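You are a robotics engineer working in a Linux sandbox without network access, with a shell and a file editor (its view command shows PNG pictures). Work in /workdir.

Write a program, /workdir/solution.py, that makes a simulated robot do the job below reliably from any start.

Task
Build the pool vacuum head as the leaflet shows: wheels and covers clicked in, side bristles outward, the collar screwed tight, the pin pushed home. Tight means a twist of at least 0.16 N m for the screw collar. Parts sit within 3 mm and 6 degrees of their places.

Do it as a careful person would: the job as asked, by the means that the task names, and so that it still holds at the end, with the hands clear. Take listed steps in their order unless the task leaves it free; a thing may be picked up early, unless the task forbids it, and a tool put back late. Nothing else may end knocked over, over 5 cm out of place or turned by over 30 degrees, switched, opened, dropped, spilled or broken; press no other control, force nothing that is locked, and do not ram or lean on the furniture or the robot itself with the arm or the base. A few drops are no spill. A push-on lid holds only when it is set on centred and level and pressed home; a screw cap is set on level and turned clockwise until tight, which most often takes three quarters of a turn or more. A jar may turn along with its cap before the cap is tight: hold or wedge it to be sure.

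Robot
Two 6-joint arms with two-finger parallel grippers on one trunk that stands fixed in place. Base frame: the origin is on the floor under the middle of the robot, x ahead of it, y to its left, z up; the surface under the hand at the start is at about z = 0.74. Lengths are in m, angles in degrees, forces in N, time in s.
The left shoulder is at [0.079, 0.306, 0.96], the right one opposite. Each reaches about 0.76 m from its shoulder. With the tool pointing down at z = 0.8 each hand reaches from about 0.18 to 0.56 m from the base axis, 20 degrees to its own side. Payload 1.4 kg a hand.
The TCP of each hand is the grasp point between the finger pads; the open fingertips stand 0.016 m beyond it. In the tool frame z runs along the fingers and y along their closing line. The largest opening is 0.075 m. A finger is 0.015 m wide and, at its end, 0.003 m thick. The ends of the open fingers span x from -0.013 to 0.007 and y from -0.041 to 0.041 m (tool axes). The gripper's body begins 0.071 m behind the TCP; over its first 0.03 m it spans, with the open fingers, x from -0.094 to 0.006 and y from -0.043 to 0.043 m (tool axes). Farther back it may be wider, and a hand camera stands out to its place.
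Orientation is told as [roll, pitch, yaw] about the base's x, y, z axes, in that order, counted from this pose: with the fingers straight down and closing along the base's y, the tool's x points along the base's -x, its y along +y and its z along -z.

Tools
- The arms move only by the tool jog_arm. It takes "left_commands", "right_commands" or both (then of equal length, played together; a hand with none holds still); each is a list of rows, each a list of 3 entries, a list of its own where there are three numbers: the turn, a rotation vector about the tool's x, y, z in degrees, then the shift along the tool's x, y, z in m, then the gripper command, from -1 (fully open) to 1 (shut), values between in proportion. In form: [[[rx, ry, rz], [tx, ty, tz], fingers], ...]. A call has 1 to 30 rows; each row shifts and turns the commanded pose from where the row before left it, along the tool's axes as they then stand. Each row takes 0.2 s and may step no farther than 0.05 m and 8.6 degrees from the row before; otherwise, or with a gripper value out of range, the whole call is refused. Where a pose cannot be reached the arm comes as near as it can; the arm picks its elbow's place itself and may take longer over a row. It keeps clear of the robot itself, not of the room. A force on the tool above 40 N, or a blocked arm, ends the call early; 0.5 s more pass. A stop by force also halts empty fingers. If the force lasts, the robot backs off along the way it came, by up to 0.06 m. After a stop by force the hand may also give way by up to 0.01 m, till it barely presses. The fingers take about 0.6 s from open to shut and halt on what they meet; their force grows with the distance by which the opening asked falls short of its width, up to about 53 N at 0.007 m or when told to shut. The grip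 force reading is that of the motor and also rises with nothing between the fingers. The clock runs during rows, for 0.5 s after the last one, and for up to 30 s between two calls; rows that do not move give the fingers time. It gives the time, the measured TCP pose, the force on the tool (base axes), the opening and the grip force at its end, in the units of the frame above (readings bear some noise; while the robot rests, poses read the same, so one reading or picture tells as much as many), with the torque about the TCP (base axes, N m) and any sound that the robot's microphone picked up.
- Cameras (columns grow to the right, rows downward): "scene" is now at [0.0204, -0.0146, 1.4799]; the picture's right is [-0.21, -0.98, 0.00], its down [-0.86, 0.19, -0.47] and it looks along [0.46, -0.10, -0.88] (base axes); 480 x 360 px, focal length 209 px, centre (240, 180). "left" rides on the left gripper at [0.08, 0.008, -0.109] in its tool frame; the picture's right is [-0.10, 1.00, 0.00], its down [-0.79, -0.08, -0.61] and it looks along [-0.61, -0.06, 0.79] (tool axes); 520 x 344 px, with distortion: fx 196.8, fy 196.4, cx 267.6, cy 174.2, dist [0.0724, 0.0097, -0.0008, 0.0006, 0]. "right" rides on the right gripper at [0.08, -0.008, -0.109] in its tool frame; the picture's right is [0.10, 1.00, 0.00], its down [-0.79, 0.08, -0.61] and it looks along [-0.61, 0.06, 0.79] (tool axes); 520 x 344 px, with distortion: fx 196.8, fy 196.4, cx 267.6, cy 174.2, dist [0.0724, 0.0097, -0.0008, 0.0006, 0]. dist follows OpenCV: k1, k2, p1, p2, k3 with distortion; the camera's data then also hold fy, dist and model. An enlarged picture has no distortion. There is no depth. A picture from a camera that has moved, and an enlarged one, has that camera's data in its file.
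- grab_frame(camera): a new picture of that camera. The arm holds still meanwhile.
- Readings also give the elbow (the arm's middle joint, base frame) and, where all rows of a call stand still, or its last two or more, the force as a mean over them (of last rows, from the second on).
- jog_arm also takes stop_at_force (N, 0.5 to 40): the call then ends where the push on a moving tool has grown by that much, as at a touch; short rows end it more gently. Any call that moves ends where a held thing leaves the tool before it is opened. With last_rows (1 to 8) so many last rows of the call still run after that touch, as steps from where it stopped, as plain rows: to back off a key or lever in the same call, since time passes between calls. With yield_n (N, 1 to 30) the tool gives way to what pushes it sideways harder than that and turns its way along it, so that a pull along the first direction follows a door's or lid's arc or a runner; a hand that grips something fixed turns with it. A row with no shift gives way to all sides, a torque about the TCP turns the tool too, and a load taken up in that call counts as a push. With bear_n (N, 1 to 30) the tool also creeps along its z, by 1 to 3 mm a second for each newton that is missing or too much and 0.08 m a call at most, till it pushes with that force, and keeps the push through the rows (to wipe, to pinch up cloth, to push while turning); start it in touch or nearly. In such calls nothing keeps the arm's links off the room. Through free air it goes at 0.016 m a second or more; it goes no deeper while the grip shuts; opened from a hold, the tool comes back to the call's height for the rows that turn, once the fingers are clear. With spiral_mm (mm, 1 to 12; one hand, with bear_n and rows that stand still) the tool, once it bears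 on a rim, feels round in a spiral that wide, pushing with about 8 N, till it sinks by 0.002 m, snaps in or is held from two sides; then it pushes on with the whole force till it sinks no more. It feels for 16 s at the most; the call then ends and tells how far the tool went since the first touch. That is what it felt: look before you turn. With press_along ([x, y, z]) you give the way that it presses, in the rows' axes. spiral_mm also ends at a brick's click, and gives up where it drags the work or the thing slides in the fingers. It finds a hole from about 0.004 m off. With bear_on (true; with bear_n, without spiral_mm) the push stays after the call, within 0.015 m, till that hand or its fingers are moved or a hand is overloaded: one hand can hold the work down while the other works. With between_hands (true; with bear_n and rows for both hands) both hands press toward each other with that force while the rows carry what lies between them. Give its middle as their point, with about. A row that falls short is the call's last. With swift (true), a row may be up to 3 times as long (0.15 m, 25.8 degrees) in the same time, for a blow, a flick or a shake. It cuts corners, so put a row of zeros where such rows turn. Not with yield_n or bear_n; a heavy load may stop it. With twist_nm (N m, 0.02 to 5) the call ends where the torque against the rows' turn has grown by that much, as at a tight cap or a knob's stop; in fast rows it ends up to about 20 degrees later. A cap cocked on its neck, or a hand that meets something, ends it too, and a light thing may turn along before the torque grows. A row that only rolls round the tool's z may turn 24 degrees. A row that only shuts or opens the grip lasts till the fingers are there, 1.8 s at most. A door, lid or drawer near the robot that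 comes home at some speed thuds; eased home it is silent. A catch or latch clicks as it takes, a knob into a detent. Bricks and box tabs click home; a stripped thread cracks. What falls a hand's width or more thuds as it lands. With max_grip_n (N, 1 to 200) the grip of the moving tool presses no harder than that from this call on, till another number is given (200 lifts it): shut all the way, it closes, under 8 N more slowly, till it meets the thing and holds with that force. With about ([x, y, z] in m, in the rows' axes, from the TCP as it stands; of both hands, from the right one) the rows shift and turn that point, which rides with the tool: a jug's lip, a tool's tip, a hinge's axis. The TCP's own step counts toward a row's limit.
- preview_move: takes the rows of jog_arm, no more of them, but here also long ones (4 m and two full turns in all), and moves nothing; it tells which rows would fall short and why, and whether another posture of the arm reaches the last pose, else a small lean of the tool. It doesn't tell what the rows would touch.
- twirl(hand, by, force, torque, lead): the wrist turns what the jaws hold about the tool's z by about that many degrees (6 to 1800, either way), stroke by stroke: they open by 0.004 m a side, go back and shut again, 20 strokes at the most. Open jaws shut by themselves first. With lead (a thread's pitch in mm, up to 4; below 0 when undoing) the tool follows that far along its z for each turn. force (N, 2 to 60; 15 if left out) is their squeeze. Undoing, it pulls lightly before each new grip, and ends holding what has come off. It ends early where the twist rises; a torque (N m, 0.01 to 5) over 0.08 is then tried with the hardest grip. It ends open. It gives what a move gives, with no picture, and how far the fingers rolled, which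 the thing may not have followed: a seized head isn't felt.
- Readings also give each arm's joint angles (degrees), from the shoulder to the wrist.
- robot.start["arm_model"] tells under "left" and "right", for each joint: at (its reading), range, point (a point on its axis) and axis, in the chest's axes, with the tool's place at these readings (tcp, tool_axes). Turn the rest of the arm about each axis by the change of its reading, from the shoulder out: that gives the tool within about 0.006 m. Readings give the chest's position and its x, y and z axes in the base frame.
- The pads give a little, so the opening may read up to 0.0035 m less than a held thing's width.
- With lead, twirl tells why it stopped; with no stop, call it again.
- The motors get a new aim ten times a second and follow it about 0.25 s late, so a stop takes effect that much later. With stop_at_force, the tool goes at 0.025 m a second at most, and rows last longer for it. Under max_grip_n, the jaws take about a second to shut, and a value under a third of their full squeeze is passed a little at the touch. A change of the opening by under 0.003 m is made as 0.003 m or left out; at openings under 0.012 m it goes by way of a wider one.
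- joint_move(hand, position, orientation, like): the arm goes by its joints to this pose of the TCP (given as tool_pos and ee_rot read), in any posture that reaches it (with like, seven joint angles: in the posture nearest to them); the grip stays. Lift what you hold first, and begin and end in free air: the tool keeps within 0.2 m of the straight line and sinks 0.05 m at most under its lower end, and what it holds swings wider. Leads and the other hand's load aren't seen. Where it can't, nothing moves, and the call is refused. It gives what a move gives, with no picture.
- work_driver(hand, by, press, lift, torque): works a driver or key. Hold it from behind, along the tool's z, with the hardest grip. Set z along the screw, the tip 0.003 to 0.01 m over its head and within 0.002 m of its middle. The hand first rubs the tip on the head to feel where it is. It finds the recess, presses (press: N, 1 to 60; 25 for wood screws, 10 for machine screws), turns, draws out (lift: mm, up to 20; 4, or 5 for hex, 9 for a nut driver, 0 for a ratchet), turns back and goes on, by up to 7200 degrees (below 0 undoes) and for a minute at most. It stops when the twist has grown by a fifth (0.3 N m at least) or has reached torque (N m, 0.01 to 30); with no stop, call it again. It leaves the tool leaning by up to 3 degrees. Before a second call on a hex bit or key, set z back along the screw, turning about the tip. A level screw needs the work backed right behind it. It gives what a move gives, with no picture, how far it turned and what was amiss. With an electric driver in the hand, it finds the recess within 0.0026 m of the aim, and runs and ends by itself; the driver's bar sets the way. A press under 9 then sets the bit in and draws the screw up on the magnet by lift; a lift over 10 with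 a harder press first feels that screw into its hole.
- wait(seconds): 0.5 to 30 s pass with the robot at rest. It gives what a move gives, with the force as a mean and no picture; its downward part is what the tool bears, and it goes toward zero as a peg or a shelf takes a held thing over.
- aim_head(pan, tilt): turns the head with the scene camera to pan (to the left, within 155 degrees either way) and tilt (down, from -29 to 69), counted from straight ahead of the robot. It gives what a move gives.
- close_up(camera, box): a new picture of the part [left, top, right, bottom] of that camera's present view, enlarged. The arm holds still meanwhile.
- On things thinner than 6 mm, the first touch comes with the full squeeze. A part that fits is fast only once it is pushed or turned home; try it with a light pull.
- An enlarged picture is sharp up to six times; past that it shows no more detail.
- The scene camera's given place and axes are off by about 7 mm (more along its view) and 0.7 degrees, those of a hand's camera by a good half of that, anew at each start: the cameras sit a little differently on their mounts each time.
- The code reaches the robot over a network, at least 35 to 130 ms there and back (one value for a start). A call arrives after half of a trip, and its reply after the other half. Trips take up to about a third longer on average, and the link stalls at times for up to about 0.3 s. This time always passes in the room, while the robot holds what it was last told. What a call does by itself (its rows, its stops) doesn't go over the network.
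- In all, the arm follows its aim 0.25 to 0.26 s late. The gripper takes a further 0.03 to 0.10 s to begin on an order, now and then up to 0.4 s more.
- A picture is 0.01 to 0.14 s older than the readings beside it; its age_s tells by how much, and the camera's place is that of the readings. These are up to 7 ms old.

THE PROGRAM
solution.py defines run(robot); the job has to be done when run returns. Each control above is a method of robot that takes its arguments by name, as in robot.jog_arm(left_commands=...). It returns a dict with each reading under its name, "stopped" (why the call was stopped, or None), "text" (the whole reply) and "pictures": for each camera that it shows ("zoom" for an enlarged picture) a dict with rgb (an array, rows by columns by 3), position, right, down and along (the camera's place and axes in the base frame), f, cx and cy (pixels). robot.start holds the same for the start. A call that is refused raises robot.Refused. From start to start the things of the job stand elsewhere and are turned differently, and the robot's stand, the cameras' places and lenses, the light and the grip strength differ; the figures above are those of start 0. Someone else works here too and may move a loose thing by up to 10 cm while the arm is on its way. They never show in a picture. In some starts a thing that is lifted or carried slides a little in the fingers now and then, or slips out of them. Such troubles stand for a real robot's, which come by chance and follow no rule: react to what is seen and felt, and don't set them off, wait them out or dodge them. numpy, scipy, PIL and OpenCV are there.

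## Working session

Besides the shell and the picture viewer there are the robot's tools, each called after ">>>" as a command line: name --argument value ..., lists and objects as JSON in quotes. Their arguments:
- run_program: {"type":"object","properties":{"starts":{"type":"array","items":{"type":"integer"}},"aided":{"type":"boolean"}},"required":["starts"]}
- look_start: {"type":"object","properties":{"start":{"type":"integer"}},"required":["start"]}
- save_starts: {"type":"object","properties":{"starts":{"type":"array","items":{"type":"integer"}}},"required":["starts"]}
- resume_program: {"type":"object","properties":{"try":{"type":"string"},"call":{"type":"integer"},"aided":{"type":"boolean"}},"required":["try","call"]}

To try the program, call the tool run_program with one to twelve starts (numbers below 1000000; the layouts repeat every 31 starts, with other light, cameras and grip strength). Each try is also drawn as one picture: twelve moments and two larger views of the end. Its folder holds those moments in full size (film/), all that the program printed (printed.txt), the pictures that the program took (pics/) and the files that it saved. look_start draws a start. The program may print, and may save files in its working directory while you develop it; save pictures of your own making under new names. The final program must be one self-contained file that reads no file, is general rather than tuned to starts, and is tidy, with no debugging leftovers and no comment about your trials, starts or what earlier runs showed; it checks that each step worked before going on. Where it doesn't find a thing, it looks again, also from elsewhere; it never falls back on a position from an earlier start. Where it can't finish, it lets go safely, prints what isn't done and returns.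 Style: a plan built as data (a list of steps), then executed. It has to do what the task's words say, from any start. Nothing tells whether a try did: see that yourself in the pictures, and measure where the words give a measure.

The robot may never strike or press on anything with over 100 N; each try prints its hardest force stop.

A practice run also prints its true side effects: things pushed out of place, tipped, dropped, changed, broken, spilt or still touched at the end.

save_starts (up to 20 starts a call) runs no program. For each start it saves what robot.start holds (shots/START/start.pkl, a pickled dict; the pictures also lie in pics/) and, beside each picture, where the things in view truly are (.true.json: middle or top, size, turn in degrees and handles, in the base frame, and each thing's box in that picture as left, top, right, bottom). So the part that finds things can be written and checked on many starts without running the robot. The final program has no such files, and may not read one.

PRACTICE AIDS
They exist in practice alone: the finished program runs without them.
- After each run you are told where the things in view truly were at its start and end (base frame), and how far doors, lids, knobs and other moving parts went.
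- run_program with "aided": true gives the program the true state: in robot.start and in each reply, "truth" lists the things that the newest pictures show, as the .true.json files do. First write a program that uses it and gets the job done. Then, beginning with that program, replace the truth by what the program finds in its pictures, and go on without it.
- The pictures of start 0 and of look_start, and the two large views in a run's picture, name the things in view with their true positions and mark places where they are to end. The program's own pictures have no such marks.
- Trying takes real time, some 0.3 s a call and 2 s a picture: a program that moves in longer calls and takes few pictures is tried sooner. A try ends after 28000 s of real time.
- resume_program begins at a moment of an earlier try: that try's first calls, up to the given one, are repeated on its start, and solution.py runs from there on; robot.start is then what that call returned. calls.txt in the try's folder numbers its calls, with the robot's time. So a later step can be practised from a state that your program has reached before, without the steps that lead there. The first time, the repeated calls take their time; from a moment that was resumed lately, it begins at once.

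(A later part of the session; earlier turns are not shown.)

```bash
cd /workdir; cat src/g_job.py
```

```text
# ---------------------------------------------------------------- the work

class Worker:
    """Moves one arm at a time, and knows what it holds."""

    def __init__(self, robot):
        self.robot, self.bench = robot, Bench(robot)
        self.arms = [Arm(robot, 'left'), Arm(robot, 'right')]
        self.arm = self.kind = self.hold = self.fallen = None
        self.clarity, self.vain_sweeps = 0.0, 0

    # -- getting about

    def hand(self):
        """The hand and what it holds, as they hide things from its camera."""
        return [(hand_shape(self.arm.opening), self.arm.T)] + ([(self.kind.shape, self.held())] if self.hold else [])

    def held(self):
        return self.arm.T @ inv(self.hold.tool)

    def carry(self, kind, hold=None):
        self.kind, self.hold, self.clarity = kind, hold, 0.0
        self.bench.carried, self.arm.load = kind, kind.weight if kind else 0.0

    def travel(self, goal):
        """Goes up, over all that is in the way, and down to the goal."""
        arm = self.arm
        load = apply(inv(self.hold.tool), cloud(self.kind.shape, 12 * MM)) if self.hold else np.zeros((0, 3))
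        start, via, end = way_over(arm, goal, Relief(self.bench.airspace()), load)
        if norm(offset(arm.T, arm.calibration.pose(start))[:3]) > 5 * MM:
            arm.line(arm.calibration.pose(start))
        arm.follow([via, end], 5 * DEG)
        if norm(offset(arm.calibration.pose(end), goal)[:3]) > 5 * MM:
            arm.line(goal)

    def settle(self, tool, tolerance, at=FINGERTIPS):
        """Brings a point of the empty hand to its place, within so many mm."""
        if norm(apply(tool - self.arm.T, at)) > 5 * MM:
            self.arm.line(tool, learn=False)
        self.arm.trim(tool, at, tolerance * MM)
        if norm(apply(tool - self.arm.T, at)) > 6 * MM:
            raise Trouble('something holds the hand back')

    def park(self):
        if self.arm:
            self.travel(self.arm.calibration.pose(PARKED))

    def use(self, arm):
        if arm is not self.arm:
            self.park()
            self.arm = arm
        arm.resume()

    # -- getting ready

    def clear_view(self):
        for arm in self.arms:
            arm.resume()
            raised = arm.calibration.joints(shifted(arm.T, UP * max(0, 1.0 - arm.T[2, 3])))
            arm.follow([raised, np.r_[-60 * DEG, PARKED[1:]], PARKED], 6 * DEG)

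    def survey(self):
        self.park()
        self.bench.overview()

    def find_fingers(self):
        """Corrects the camera's place on the hand by the outline of the fingers."""
        arm, fits = self.arm, []
        for width in (0.025, 0.055):
            arm.open(width)
            pic, fingers = arm.picture(apply(arm.T, np.array([0, 0, -5 * MM])), 2.7), finger_shape(arm.opening)
            pic.T, along = arm.mount, arm.mount[:3, 2]
            pic.maps['dark'] = ramp(pic.image.max(2), 84, 43)
            starts = search(fingers, 'dark', [pose(along * d * MM) for d in (-5, 0, 5)], pic, (), 0.012, along)
            T, quality = max((fit(fingers, T, [pic], belief(4, 0.4), (), (3, 2, 1, 0.5), pose()) for _, T in starts),
                             key=lambda f: f[1])
            dev_fit('fingers', arm.side, quality, T, pic, fingers, ())  # DEV
            if quality > 0.5:
                fits.append(offset(pose(), T))
        arm.open(WIDEST)
        if fits:
            arm.mount = inv(moved(pose(), np.mean(fits, 0))) @ arm.mount
        return bool(fits)

    def calibrate(self, arm):
        """Learns where the tool truly is from views of the deck in many postures."""
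        self.use(arm)
        relief, deck = Relief(self.bench.airspace()), self.bench.deck
        side = np.sign(arm.chain.root[1])
        points = [apply(deck, np.array([0, y * side, 0])) for y in (0.11, 0.02, -0.06)]
        fingers_found, tried = False, []
        for _ in range(16):
            close = len(arm.calibration.views) >= 3
            distances = np.array((0.22, 0.27) if close else (0.27, 0.33)) + 0.08 * self.bench.missing(FORK)
            found = [viewpoints(arm, p, distances, relief, 0.03 if close else 0.06) for p in points]
            tools, q = (np.concatenate(x) for x in zip(*found))
            gaps = [np.linalg.norm((q - other) * [1.5, 1.5, 1, 1, 1.5, 0.5], axis=1) for other in tried]
            best = np.min(gaps, 0).argmax() if tried else reach_cost(arm, tools, [0 * UP]).argmin()
            tried.append(q[best])
            self.travel(tools[best])
            fingers_found = fingers_found or self.find_fingers()
            pics = [arm.picture(), arm.picture(apply(arm.T, np.array([0.01, 0, 0.09])), 1.8)]
            T, quality = self.bench.sight_deck(pics, self.hand(), 0.025 if close else 0.055, calibrated=False)
            note('calib', '%.2f' % quality, offset(arm.T, deck @ inv(T) @ arm.T) / np.repeat([MM, DEG], 3))  # DEV
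            if fingers_found and quality > 0.38:
                arm.calibration.learn(arm.q, arm.strain, deck @ inv(T) @ arm.T)
            if len(arm.calibration.views) >= 10:
                return
        if len(arm.calibration.views) < 5:
            raise Trouble('the hand camera does not make out the deck')

    # -- looking for parts

    def unseen(self):
        return [kind for kind in PARTS if self.bench.missing(kind) > 0]

    def go_to_view(self, point, distances=(0.28, 0.34), unlike=(), along=-UP):
        """Brings a hand's camera to where it looks at that point of the table, about along that way and from another
        side than in those pictures; False if neither gets there."""
        point, relief, options = np.r_[point[:2], TABLE], Relief(self.bench.airspace()), []
        for arm in [self.arm] if self.hold else self.arms:
            tools = viewpoints(arm, point, distances, relief)[0]
            rays = tools[:, :3, :3] @ SIGHT
            costs = 8 * (1 - rays @ along) + reach_cost(arm, tools, [0 * UP]) / 2 + (arm is not self.arm)
            for pic in unlike:
                costs += 30 * np.maximum(0, rays @ unit(point - pic.T[:3, 3]) - 0.78) + 2 * (arm is not self.arm)
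            options += [(cost, arm, tool) for cost, tool in zip(costs, tools) if np.isfinite(cost)]
        if options:
            _, arm, tool = min(options, key=lambda o: o[0])
            self.use(arm)
            if not self.hold:
                arm.prepare(WIDEST)
            self.travel(tool)
        return bool(options)

    def find_fallen(self, kind, around):
        """Looks there for a part that may lie in any way and on anything."""
        if self.go_to_view(around):
            for T in self.bench.suspects(kind, self.arm.picture(), self.hand())[:2]:
                views = []
                for _ in range(3):
                    if self.go_to_view(T[:3, 3], (0.21, 0.25, 0.3), [wide for wide, _ in views]):
                        views.append((self.arm.picture(), self.arm.picture(T[:3, 3], 2.0 if kind is FORK else 2.8)))
                dev_views(self, kind, T, views)  # DEV
                if views and self.bench.identify(kind, T[:3, 3], views):
                    return

    def sweep(self):
        """Looks over the table with the hands' cameras till all parts are found, first behind the tall things."""
        bench = self.bench
        eye = np.array(self.robot.start['pictures']['scene']['position'])
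        shadows = [t.T[:3, 3] + 0.07 * unit((t.T[:3, 3] - eye) * [1, 1, 0]) for t in bench.loose if t.kind is FORK]
        places = [bench.middle + [x, y, 0] for x, y in (
            (0.17, -0.2), (0.17, -0.42), (-0.08, -0.48), (-0.08, -0.26), (0.17, 0.0),
            (0.17, 0.2), (0.17, 0.42), (-0.08, 0.48), (-0.08, 0.26), (-0.12, 0.0))]
        for point in shadows + places:
            if self.unseen() and self.go_to_view(point):
                bench.survey(self.arm.picture(), self.hand(), 0.17, around=pose(point))
                note('sweep', point, [k.name for k in self.unseen()])  # DEV
        for point in [bench.middle + [0, 0.1, 0], bench.middle - [0, 0.1, 0]] + places:
            for kind in self.unseen():
                self.find_fallen(kind, point)
        self.vain_sweeps += bool(self.unseen())

    # -- taking a part

    def take(self, route, thing):
        kind, bench, near = route.kind, self.bench, None
        for _ in range(4):
            cost, arm, hold, tool = route.pick(thing, near)
            if not np.isfinite(cost):
                raise Trouble(f'the {kind.name} is out of reach')
            above = shifted(tool, UP * max(0.04, kind.top(thing.T) + 0.045 - tool[2, 3]))
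            if near and arm is near[0] and apart(tool, near[1]) < 0.03 and angle(tool[:3, :3].T @ near[1][:3, :3]) < 0.35:
                break
            self.use(arm)
            roomy = Relief(bench.obstacles(thing)).gap(placed(above, finger_cloud(WIDEST)), 2) > 5 * MM
            arm.prepare(WIDEST if roomy else hold.width + 18 * MM)
            self.travel(above)
            self.inspect(thing)
            near = arm, tool
        note('take', kind.name, arm.side, '%.1f' % cost, 'at', thing.T[:3, 3] * 1e3, 'w', hold.width, 'q', arm.calibration.joints(tool) / DEG)  # DEV
        grasp = inv(thing.T) @ tool
        arm.prepare(hold.width + 18 * MM)
        arm.line(shifted(tool, UP * (above[2, 3] - tool[2, 3] - 0.02)))
        if not bench.inspect(arm, thing):
            self.inspect(thing)
            if apart(thing.T @ grasp, tool) > 8 * MM or angle((inv(tool) @ thing.T @ grasp)[:3, :3]) > 15 * DEG:
                raise Trouble(f'the {kind.name} has been moved')
        arm.line(thing.T @ grasp)
        bench.inspect(arm, thing)
        self.settle(thing.T @ grasp, kind.aim)
        arm.shut(kind.squeeze)
        note('grip', arm.opening * 1e3, hold.width * 1e3, arm.reply[arm.side + '_grasp_force'])  # DEV
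        if not -4.5 * MM < arm.opening - hold.width < 2.5 * MM:
            arm.open(hold.width + 18 * MM)
            raise Trouble(f'the fingers did not shut on the {kind.name} as they should')
        bench.loose.remove(thing)
        twin = min((thing.T @ pose(R=S) for S in kind.same), key=lambda T: angle((inv(T @ hold.tool) @ tool)[:3, :3]))
        grasp = inv(twin) @ arm.T
        self.carry(kind, replace(hold, tool=grasp @ pose([0, apply(inv(grasp) @ hold.tool, FINGERTIPS)[1], 0])))
        arm.line(shifted(arm.T, UP * 0.025))
        self.sight_held()

    def inspect(self, thing):
        if not self.bench.inspect(self.arm, thing, rough=True):
            self.bench.loose.remove(thing)
            self.bench.mistaken.append((thing.kind, thing.T))
            raise Lost(f'the {thing.kind.name} is not where it was')

    def check_grip(self):
        if self.hold and self.arm.opening < self.hold.width - 6 * MM:
            self.fallen = self.kind, self.held()[:3, 3]
            self.carry(None)
            raise Lost(f'the {self.fallen[0].name} has slipped out of the fingers')

    def sight_held(self, pic=None, others=()):
        """Measures how the part sits in the fingers, and looks farther if it seems to have slid."""
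        self.check_grip()
        kind, arm, T, tips = self.kind, self.arm, self.held(), self.arm.T @ pose(FINGERTIPS)
        pic = pic or arm.picture(T[:3, 3], kind.zoom)
        others, info = self.hand()[:1] + list(others), belief((2, 1, 2), (1.5, 4, 1.5), arm.T[:3, :3])
        line = self.hold.tool[:3, 1]
        square = turn_onto((line * (abs(line) > 0.17)) @ self.hold.tool[:3, :3], [0, 1, 0])
        best = measure(kind.shape, T, [pic], info, others, tips @ pose(R=square) @ inv(tips) @ T)
        if best[1] < max(0.3, 0.8 * self.clarity):
            for turn in (0, -7, 7, -15, 15, -25, 25)[:1 if kind is WHEEL else 7]:
                starts = [tips @ pose([x, 0, z], ry(turn * DEG)) @ inv(tips) @ T
                          for x, z in grid([0, -5, 5], [0, -5, 5, 10]) * MM]
                start = Outline(kind.shape, starts[0], [pic], others).best(starts, info, 2.5, 1)[0]
                found = fit(kind.shape, start, [pic], info, others, (1.5, 0.6))
                best = found if found[1] > best[1] + 0.06 else best
        dev_fit('held', kind.name, best[1], best[0], pic, kind.shape, others)  # DEV
        d = offset(inv(arm.T) @ T, inv(arm.T) @ best[0]) / np.repeat([MM, DEG], 3)  # DEV
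        if abs(d).max() > 1 or not self.clarity or best[1] < 0.8 * self.clarity: note('held', '%.2f' % best[1], d, 'w %.1f' % (arm.opening * 1e3))  # DEV
        self.hold, self.clarity = replace(self.hold, tool=inv(best[0]) @ arm.T), best[1]

    def let_go(self):
        arm, width = self.arm, self.hold.width
        self.carry(None)
        arm.relax()
        arm.open(width + 14 * MM)
        arm.rise(0.04)

    def set_down(self, tool):
        arm, kind = self.arm, self.kind
        part = tool @ inv(self.hold.tool)
        self.travel(shifted(tool, UP * 0.018))
        self.sight_held()
        arm.line(shifted(part @ self.hold.tool, -UP * 2 * MM), learn=False)
        T = kind.settled(self.held())
        self.bench.loose.append(Thing(kind, kind.lying(T[:3, :3], *T[:2, 3], 0), askew=T[2, 2] < 0.2 and kind is not WHEEL))
        self.let_go()

    def put_down(self):
        route = Route(self.bench, self.arms, self.kind, self.kind.seats[0])
        self.set_down(route.place(self.arm, self.hold, afresh=True)[0])

    def put_aside(self, thing, clear_of):
        route = Route(self.bench, self.arms, thing.kind, thing.kind.seats[0], clear_of)
        self.take(route, thing)
        self.set_down(route.place(self.arm, self.hold, afresh=True)[0])

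    def draw_nearer(self, thing):
        """Draws a part that lies far out over the table with the tips of the shut fingers."""
        arm, tool, pull = best_pull(self.arms, thing, Relief(self.bench.obstacles(thing)))
        note('pull', arm.side, thing.T[:3, 3] * 1e3, tool[:3, 3] * 1e3, pull * 1e3, arm.calibration.joints(tool) / DEG)  # DEV
        self.use(arm)
        arm.prepare(0)
        self.travel(shifted(tool, UP * 0.025))
        arm.line(tool, learn=False)
        try:
            arm.load = -3.0
            arm.line(shifted(tool, pull), 2 * DEG, learn=False)
        finally:
            arm.load = 0.0
        arm.relax()
        arm.rise(0.04)
        self.bench.loose.remove(thing)
        self.survey()
        self.sweep()

    def make_room(self, route, thing):
        """For a part that neither hand gets at: puts aside what is in the way, or else draws the part nearer."""
        bench = self.bench
        if self.go_to_view(thing.T[:3, 3], (0.2, 0.26, 0.32)):
            self.inspect(thing)
        if np.isfinite(route.pick(thing)[0]):
            at_limit = all(apart(thing.T, pose(arm.chain.root)) > 0.65 for arm in self.arms)
            return self.draw_nearer(thing) if at_limit else None
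        for other in sorted(bench.loose, key=lambda t: apart(t.T, thing.T)):
            if other is not thing and other.kind in PARTS and (other.kind is FORK or apart(other.T, thing.T) < 0.17):
                bench.loose.remove(other)
                cost = Route(bench, self.arms, route.kind, route.seat).pick(thing)[0]
                bench.loose.append(other)
                if np.isfinite(cost):
                    return self.put_aside(other, thing.T)
        self.draw_nearer(thing)

    # -- at the deck

    def sight_seat(self, reach=0.0):
        """Measures the deck, which may be off by `reach`, and the held part together; gives the enlarged picture."""
        self.check_grip()
        arm, bench = self.arm, self.bench
        close = (self.held()[:3, 3], self.kind.zoom) if self.hold else (apply(arm.T, np.array([0, 0, 0.03])), 1.9)
        pics = [arm.picture(*close)]
        T, quality = (bench.deck, 0) if reach else bench.glimpse_deck(pics[0], self.hand())
        for reach in (max(reach, 6 * MM), 30 * MM):
            if quality < 0.37:
                pics = pics if len(pics) > 1 else [arm.picture(), *pics]
                T, quality = max((T, quality), bench.sight_deck(pics, self.hand(), reach), key=lambda f: f[1])
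        d = offset(bench.deck, T) / np.repeat([MM, DEG], 3)  # DEV
        if abs(d).max() > 2.5 or quality < 0.4: note('deck', '%.2f' % quality, d)  # DEV
        if quality < 0.3:
            raise Lost('the deck is not where it was')
        bench.deck = T
        if self.hold:
            self.sight_held(pics[-1], bench.assembly())
        return pics[-1]

    def reach_on_deck(self, arm, tool, width, above=0.03):
        """Takes the empty hand down to a pose in the deck's frame."""
        self.use(arm)
        arm.prepare(width)
        self.travel(shifted(self.bench.deck @ tool, UP * above))
        self.sight_seat(12 * MM)
        arm.line(shifted(self.bench.deck @ tool, UP * 0.012))
        self.sight_seat()
        self.settle(shifted(self.bench.deck @ tool, UP * 0.012), 1.5)
        arm.line(self.bench.deck @ tool)
        self.sight_seat()

    def sight_fitted(self, part):
        """Where a fitted part is in the deck's frame."""
        kind, bench, pic = part.kind, self.bench, self.sight_seat(12 * MM)
        T, others = bench.deck @ part.T, self.hand() + bench.assembly(part)
        if kind is PIN:
            pic = self.arm.picture(T[:3, 3], 4.5)
        info = belief(0.4 + 3 * abs(np.array(kind.inward)), 3, bench.deck[:3, :3])
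        starts = [shifted(T, -bench.deck[:3, :3] @ kind.inward * d * MM) for d in np.arange(0, kind.proud, 4)]
        guided = max((measure(kind.shape, start, [pic], info, others) for start in starts), key=lambda f: f[1])
        free = measure(kind.shape, guided[0], [pic], belief(6, 6), others)
        T, quality = free if free[1] > guided[1] + 0.12 else guided
        dev_fit('seated', kind.name, quality, T, pic, kind.shape, others, bench.deck @ part.T)  # DEV
        note('SEATED', kind.name, '%.2f %.2f' % (guided[1], free[1]), offset(part.T, inv(bench.deck) @ T) / np.repeat([MM, DEG], 3), offset(part.T, inv(bench.deck) @ free[0])[:3] / MM, self.arm.sounds)  # DEV
        if quality < 0.22:
            bench.fitted.remove(part)
            raise Lost(f'the {kind.name} is not in its seat')
        return inv(bench.deck) @ T

    def tamp(self, part, high):
        """Presses a part home with the fingertips, harder and harder till it clicks."""
        kind, bench, tip = part.kind, self.bench, np.array([7, 0, 16]) * MM
        top = [0, 0, kind.top(part.T) - part.T[2, 3] + max(3, high) * MM]
        holds = [Pinch(pose(top, rz(h * DEG) @ ry(-a * DEG) @ DOWN) @ pose(-tip), 12 * MM, 0, True)
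                 for h in (90, 270) for a in (5, 15, 25, 35)]
        arm, (tool,) = best_hold(self.arms, self.arm, [bench.deck @ pose(part.T[:3, 3])], holds, Relief(bench.obstacles()))
        tool = inv(bench.deck) @ tool
        self.reach_on_deck(arm, shifted(tool, UP * 4 * MM), 12 * MM)
        self.settle(bench.deck @ shifted(tool, UP * 4 * MM), 1.2, tip)
        arm.line(bench.deck @ shifted(tool, -UP * 6 * MM), learn=False)
        with suppress(Halted):
            for force in (15, 24, 31, 38, 46)[:5 if kind.clicks else 2]:
                if not self.clicked():
                    arm.press(-UP * force, tip)
                    note('tamp', force, np.array(arm.reply[arm.side + '_wrist_force']), (apply(inv(bench.deck) @ arm.T, tip) - apply(tool, tip)) / MM)  # DEV
        arm.relax()
        arm.rise(0.04)

    def clicked(self):
        return any(arm.sounds.rfind('snap') > arm.sounds.rfind('pop') for arm in self.arms)

    def hush(self):
        for arm in self.arms:
            arm.sounds = ''


class Seating:
    """Brings the held part through its gates into its seat. Lengths are in mm, along the deck's axes.

    One big joint drives the part in, as that keeps its line best; others steer it beforehand. What the camera
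    tells is a little off, so it keeps odds on where the opening truly is, and betters them with every try."""
    OFFSETS = np.linspace(-5, 5, 51)

    def __init__(self, worker, seat, tool):
        self.worker, self.arm, self.kind, self.bench = worker, worker.arm, worker.kind, worker.bench
        self.inward = np.array(self.kind.inward, float)
        self.across = np.eye(3)[self.inward == 0]
        self.seated = inv(self.bench.deck) @ tool @ inv(worker.hold.tool)
        self.seated[:3, 3] = self.kind.entering(seat)[:3, 3]
        self.nose = self.inward * self.kind.nose * MM
        self.joints = ([1, 3, 4] if self.inward[2] else [0, 1, 3]) + [5] * bool(self.kind.period)
        self.driver, self.farther = np.arange(6) == self.joints[0], self.kind.farther
        radii = np.hypot(*np.meshgrid(self.OFFSETS, self.OFFSETS))
        self.odds = np.exp(-0.5 * (radii / 0.7) ** 2) + 0.03 * np.exp(-0.5 * (radii / 2) ** 2)

    def ray(self):
        return unit((inv(self.worker.hold.tool) - self.arm.mount)[:3, 3]) @ (inv(self.arm.T) @ self.bench.deck)[:3, :3]

    def tip(self):
        return apply(inv(self.worker.hold.tool), self.nose)

    def way(self):
        return self.bench.deck[:3, :3] @ self.inward

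    def goal(self, before, aim=(0, 0)):
        away = np.dot(aim, self.across) + self.farther * self.ray() - before * self.inward
        return self.bench.deck @ shifted(self.seated, away * MM) @ self.worker.hold.tool

    def drive(self, distance, q):
        """The driver's turn that takes the nose inward by that distance."""
        return self.driver * distance * MM / (self.way() @ self.arm.chain.jacobian(q, self.tip())[:3, self.joints[0]])

    def standing(self):
        """How far the nose is before the seat, how far it is off to the sides, and the part's tilt."""
        part = inv(self.bench.deck) @ self.worker.held()
        miss = (apply(part, self.nose) - apply(self.seated, self.nose)) / MM - self.farther * self.ray()
        axis = (part @ inv(self.seated))[:3, :3] @ self.inward
        return -miss @ self.inward, self.across @ miss, norm(np.cross(axis, self.inward))

    def look(self, reach=0.0):
        self.worker.sight_seat(reach)
        note('standing', '%.1f' % self.standing()[0], self.standing()[1], rotvec((inv(self.bench.deck) @ self.worker.held() @ inv(self.seated))[:3, :3]) / DEG)  # DEV

    def next_gate(self):
        before, _, tilt = self.standing()
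        return next((gate for gate in self.kind.gates if before + 22 * tilt > gate[0] - 2.2), None)

    def chances(self, play, offsets):
        return ndtr((play - abs(self.OFFSETS - offsets)) / 0.3)

    def best_aim(self, gate):
        A, B = (self.chances(play, self.OFFSETS[:, None]) for play in gate[1:])
        return self.OFFSETS[list(np.unravel_index((A @ self.odds @ B).argmax(), A.shape))]

    def approach(self):
        """Sights the seat from over the whole assembly."""
        hover = self.goal(self.kind.gates[0][0] + 8)
        bottom = self.kind.bottom(hover @ inv(self.worker.hold.tool))
        self.worker.travel(shifted(hover, UP * max(0.01, self.bench.top() + 0.012 - bottom)))
        self.arm.resume()
        self.look(12 * MM)

    def set_out(self, gate):
        """Goes, with all joints, to where a stroke leads into the gate with the part level."""
        q = self.arm.calibration.joints(self.goal(gate[0]))
        self.arm.line(self.arm.calibration.pose(q - self.drive(8, q)))
        self.look(6 * MM)

    def line_up(self, gate, aim):
        room, leeway = (6.5, 2.5) if gate is self.kind.gates[0] else (4.5, 1.4)
        tolerance = np.where(self.driver, leeway, np.clip(0.35 * min(gate[1:]), 0.22, 0.8)) * MM
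        self.arm.trim(self.goal(gate[0], aim), self.tip(), tolerance, self.joints, self.drive(room, self.arm.q))

    def stroke(self, before):
        turns = self.arm.corrections(self.goal(before), self.tip(), self.joints)[0]
        with suppress(Halted):
            self.arm.follow(self.arm.q + turns * self.driver, 0.6 * DEG, self.driver, learn=False)

    def slide(self, before, aim=(0, 0)):
        with suppress(Halted):
            self.arm.line(self.goal(before, aim), 1.5 * DEG, learn=False)

    def insist(self):
        """A light push, under which a part that has landed on a lead-in slides on."""
        self.arm.press(self.way() * 3.5, self.tip(), self.way() * 3 * MM, 4)
        self.arm.relax(2)

    def try_gate(self, gate):
        before, _, tilt = self.standing()
        if before > gate[0] + 14 or tilt > 2.2 * DEG and gate is self.kind.gates[0]:
            self.set_out(gate)
        aim = self.best_aim(gate)
        self.line_up(gate, aim)
        if min(gate[1:]) < 1:
            self.look()
            self.line_up(gate, aim)
        self.stroke(gate[0] - 8)
        self.look()
        if self.next_gate() is gate:
            note('INSIST')  # DEV
            self.insist()
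            self.look()
        if self.next_gate() is gate:
            self.missed(gate, aim)
        note('GATE', gate[0], 'aim', aim, 'BLOCKED farther %.1f' % self.farther if self.next_gate() is gate else 'passed')  # DEV

    def missed(self, gate, aim):
        """Learns from a part that rests on the rim of a gate: how far off that is, and where the opening is not."""
        self.farther -= 0.6 * np.clip(self.standing()[0] - gate[0], -3, 3) * (self.ray() @ self.inward)
        self.farther = np.clip(self.farther, self.kind.farther - 4, self.kind.farther + 4)
        for at in (aim, self.standing()[1]):
            self.odds *= 1 - 0.55 * np.outer(*map(self.chances, gate[1:], at))

    def push_home(self):
        kind, arm = self.kind, self.arm
        with suppress(Halted):
            if self.standing()[0] > kind.short + 4:
                self.slide(kind.short)
                self.look()  # DEV
            left = max(0, self.standing()[0] - kind.short)
            for force in kind.pushes:
                if not self.worker.clicked():
                    arm.press(self.way() * force, self.tip(), self.way() * left * MM)
                    note('press', force, np.array(arm.reply[arm.side + '_wrist_force']))  # DEV
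                left = 0

    def through(self):
        return self.next_gate() is None or self.worker.clicked()

    def run(self):
        self.approach()
        try:
            self.set_out(self.kind.gates[0])
            for _ in range(12):
                if not self.through():
                    self.try_gate(self.next_gate())
            if not self.through():
                raise Trouble(f'the {self.kind.name} does not go in')
            self.push_home()
        except Trouble:
            self.worker.check_grip()
            self.slide(self.kind.gates[0][0] + 10)
            raise
        self.worker.check_grip()
        self.bench.fitted.append(Thing(self.kind, self.seated))
        self.worker.let_go()


class ForkSeating(Seating):
    """The ribs beside the lug have no lead-in. So the fork comes tilted and a little short: its lower edge dips
    between the ribs and is swept against the far one, and then the other edge is clear of the near one."""

    def insist(self):
        if self.next_gate() is self.kind.gates[0]:
            return super().insist()
        before = self.standing()[0]
        self.slide(before - 1.5, (9, 0))
        self.look()  # DEV
        self.slide(before - 9, (6, 0))

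    def push_home(self):
        self.seated = self.kind.like(self.kind.seats[0], self.seated)
        self.slide(3)
        self.look()  # DEV
        super().push_home()


class PinSeating(Seating):
    """The pin goes in level. No single joint takes it far along its line, so that only brings its tip to the hole."""

    def next_gate(self):
        return self.kind.gates[0] if self.standing()[0] > 26 else None

    def try_gate(self, gate):
        aim = self.best_aim(gate)
        self.line_up(gate, aim)
        self.look()
        self.line_up(gate, aim)
        self.stroke(gate[0] - 2)
        self.look()  # DEV
        self.slide(19)
        self.look()
        note('GATE', gate[0], 'aim', aim, 'BLOCKED' if self.next_gate() else 'passed')  # DEV
        if self.next_gate():
            self.missed(gate, aim)
            self.set_out(gate)

    def push_home(self):
        """Held lightly, the pin follows its holes and does not jam."""
        self.arm.shut(8)
        for beyond in (0, 4, 8):
            if self.standing()[0] > self.kind.short:
                self.slide(5 - beyond)
                self.look()
                note('light', beyond, self.arm.reply[self.arm.side + '_grasp_force'])  # DEV


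SEATINGS = {FORK: ForkSeating, PIN: PinSeating}
```

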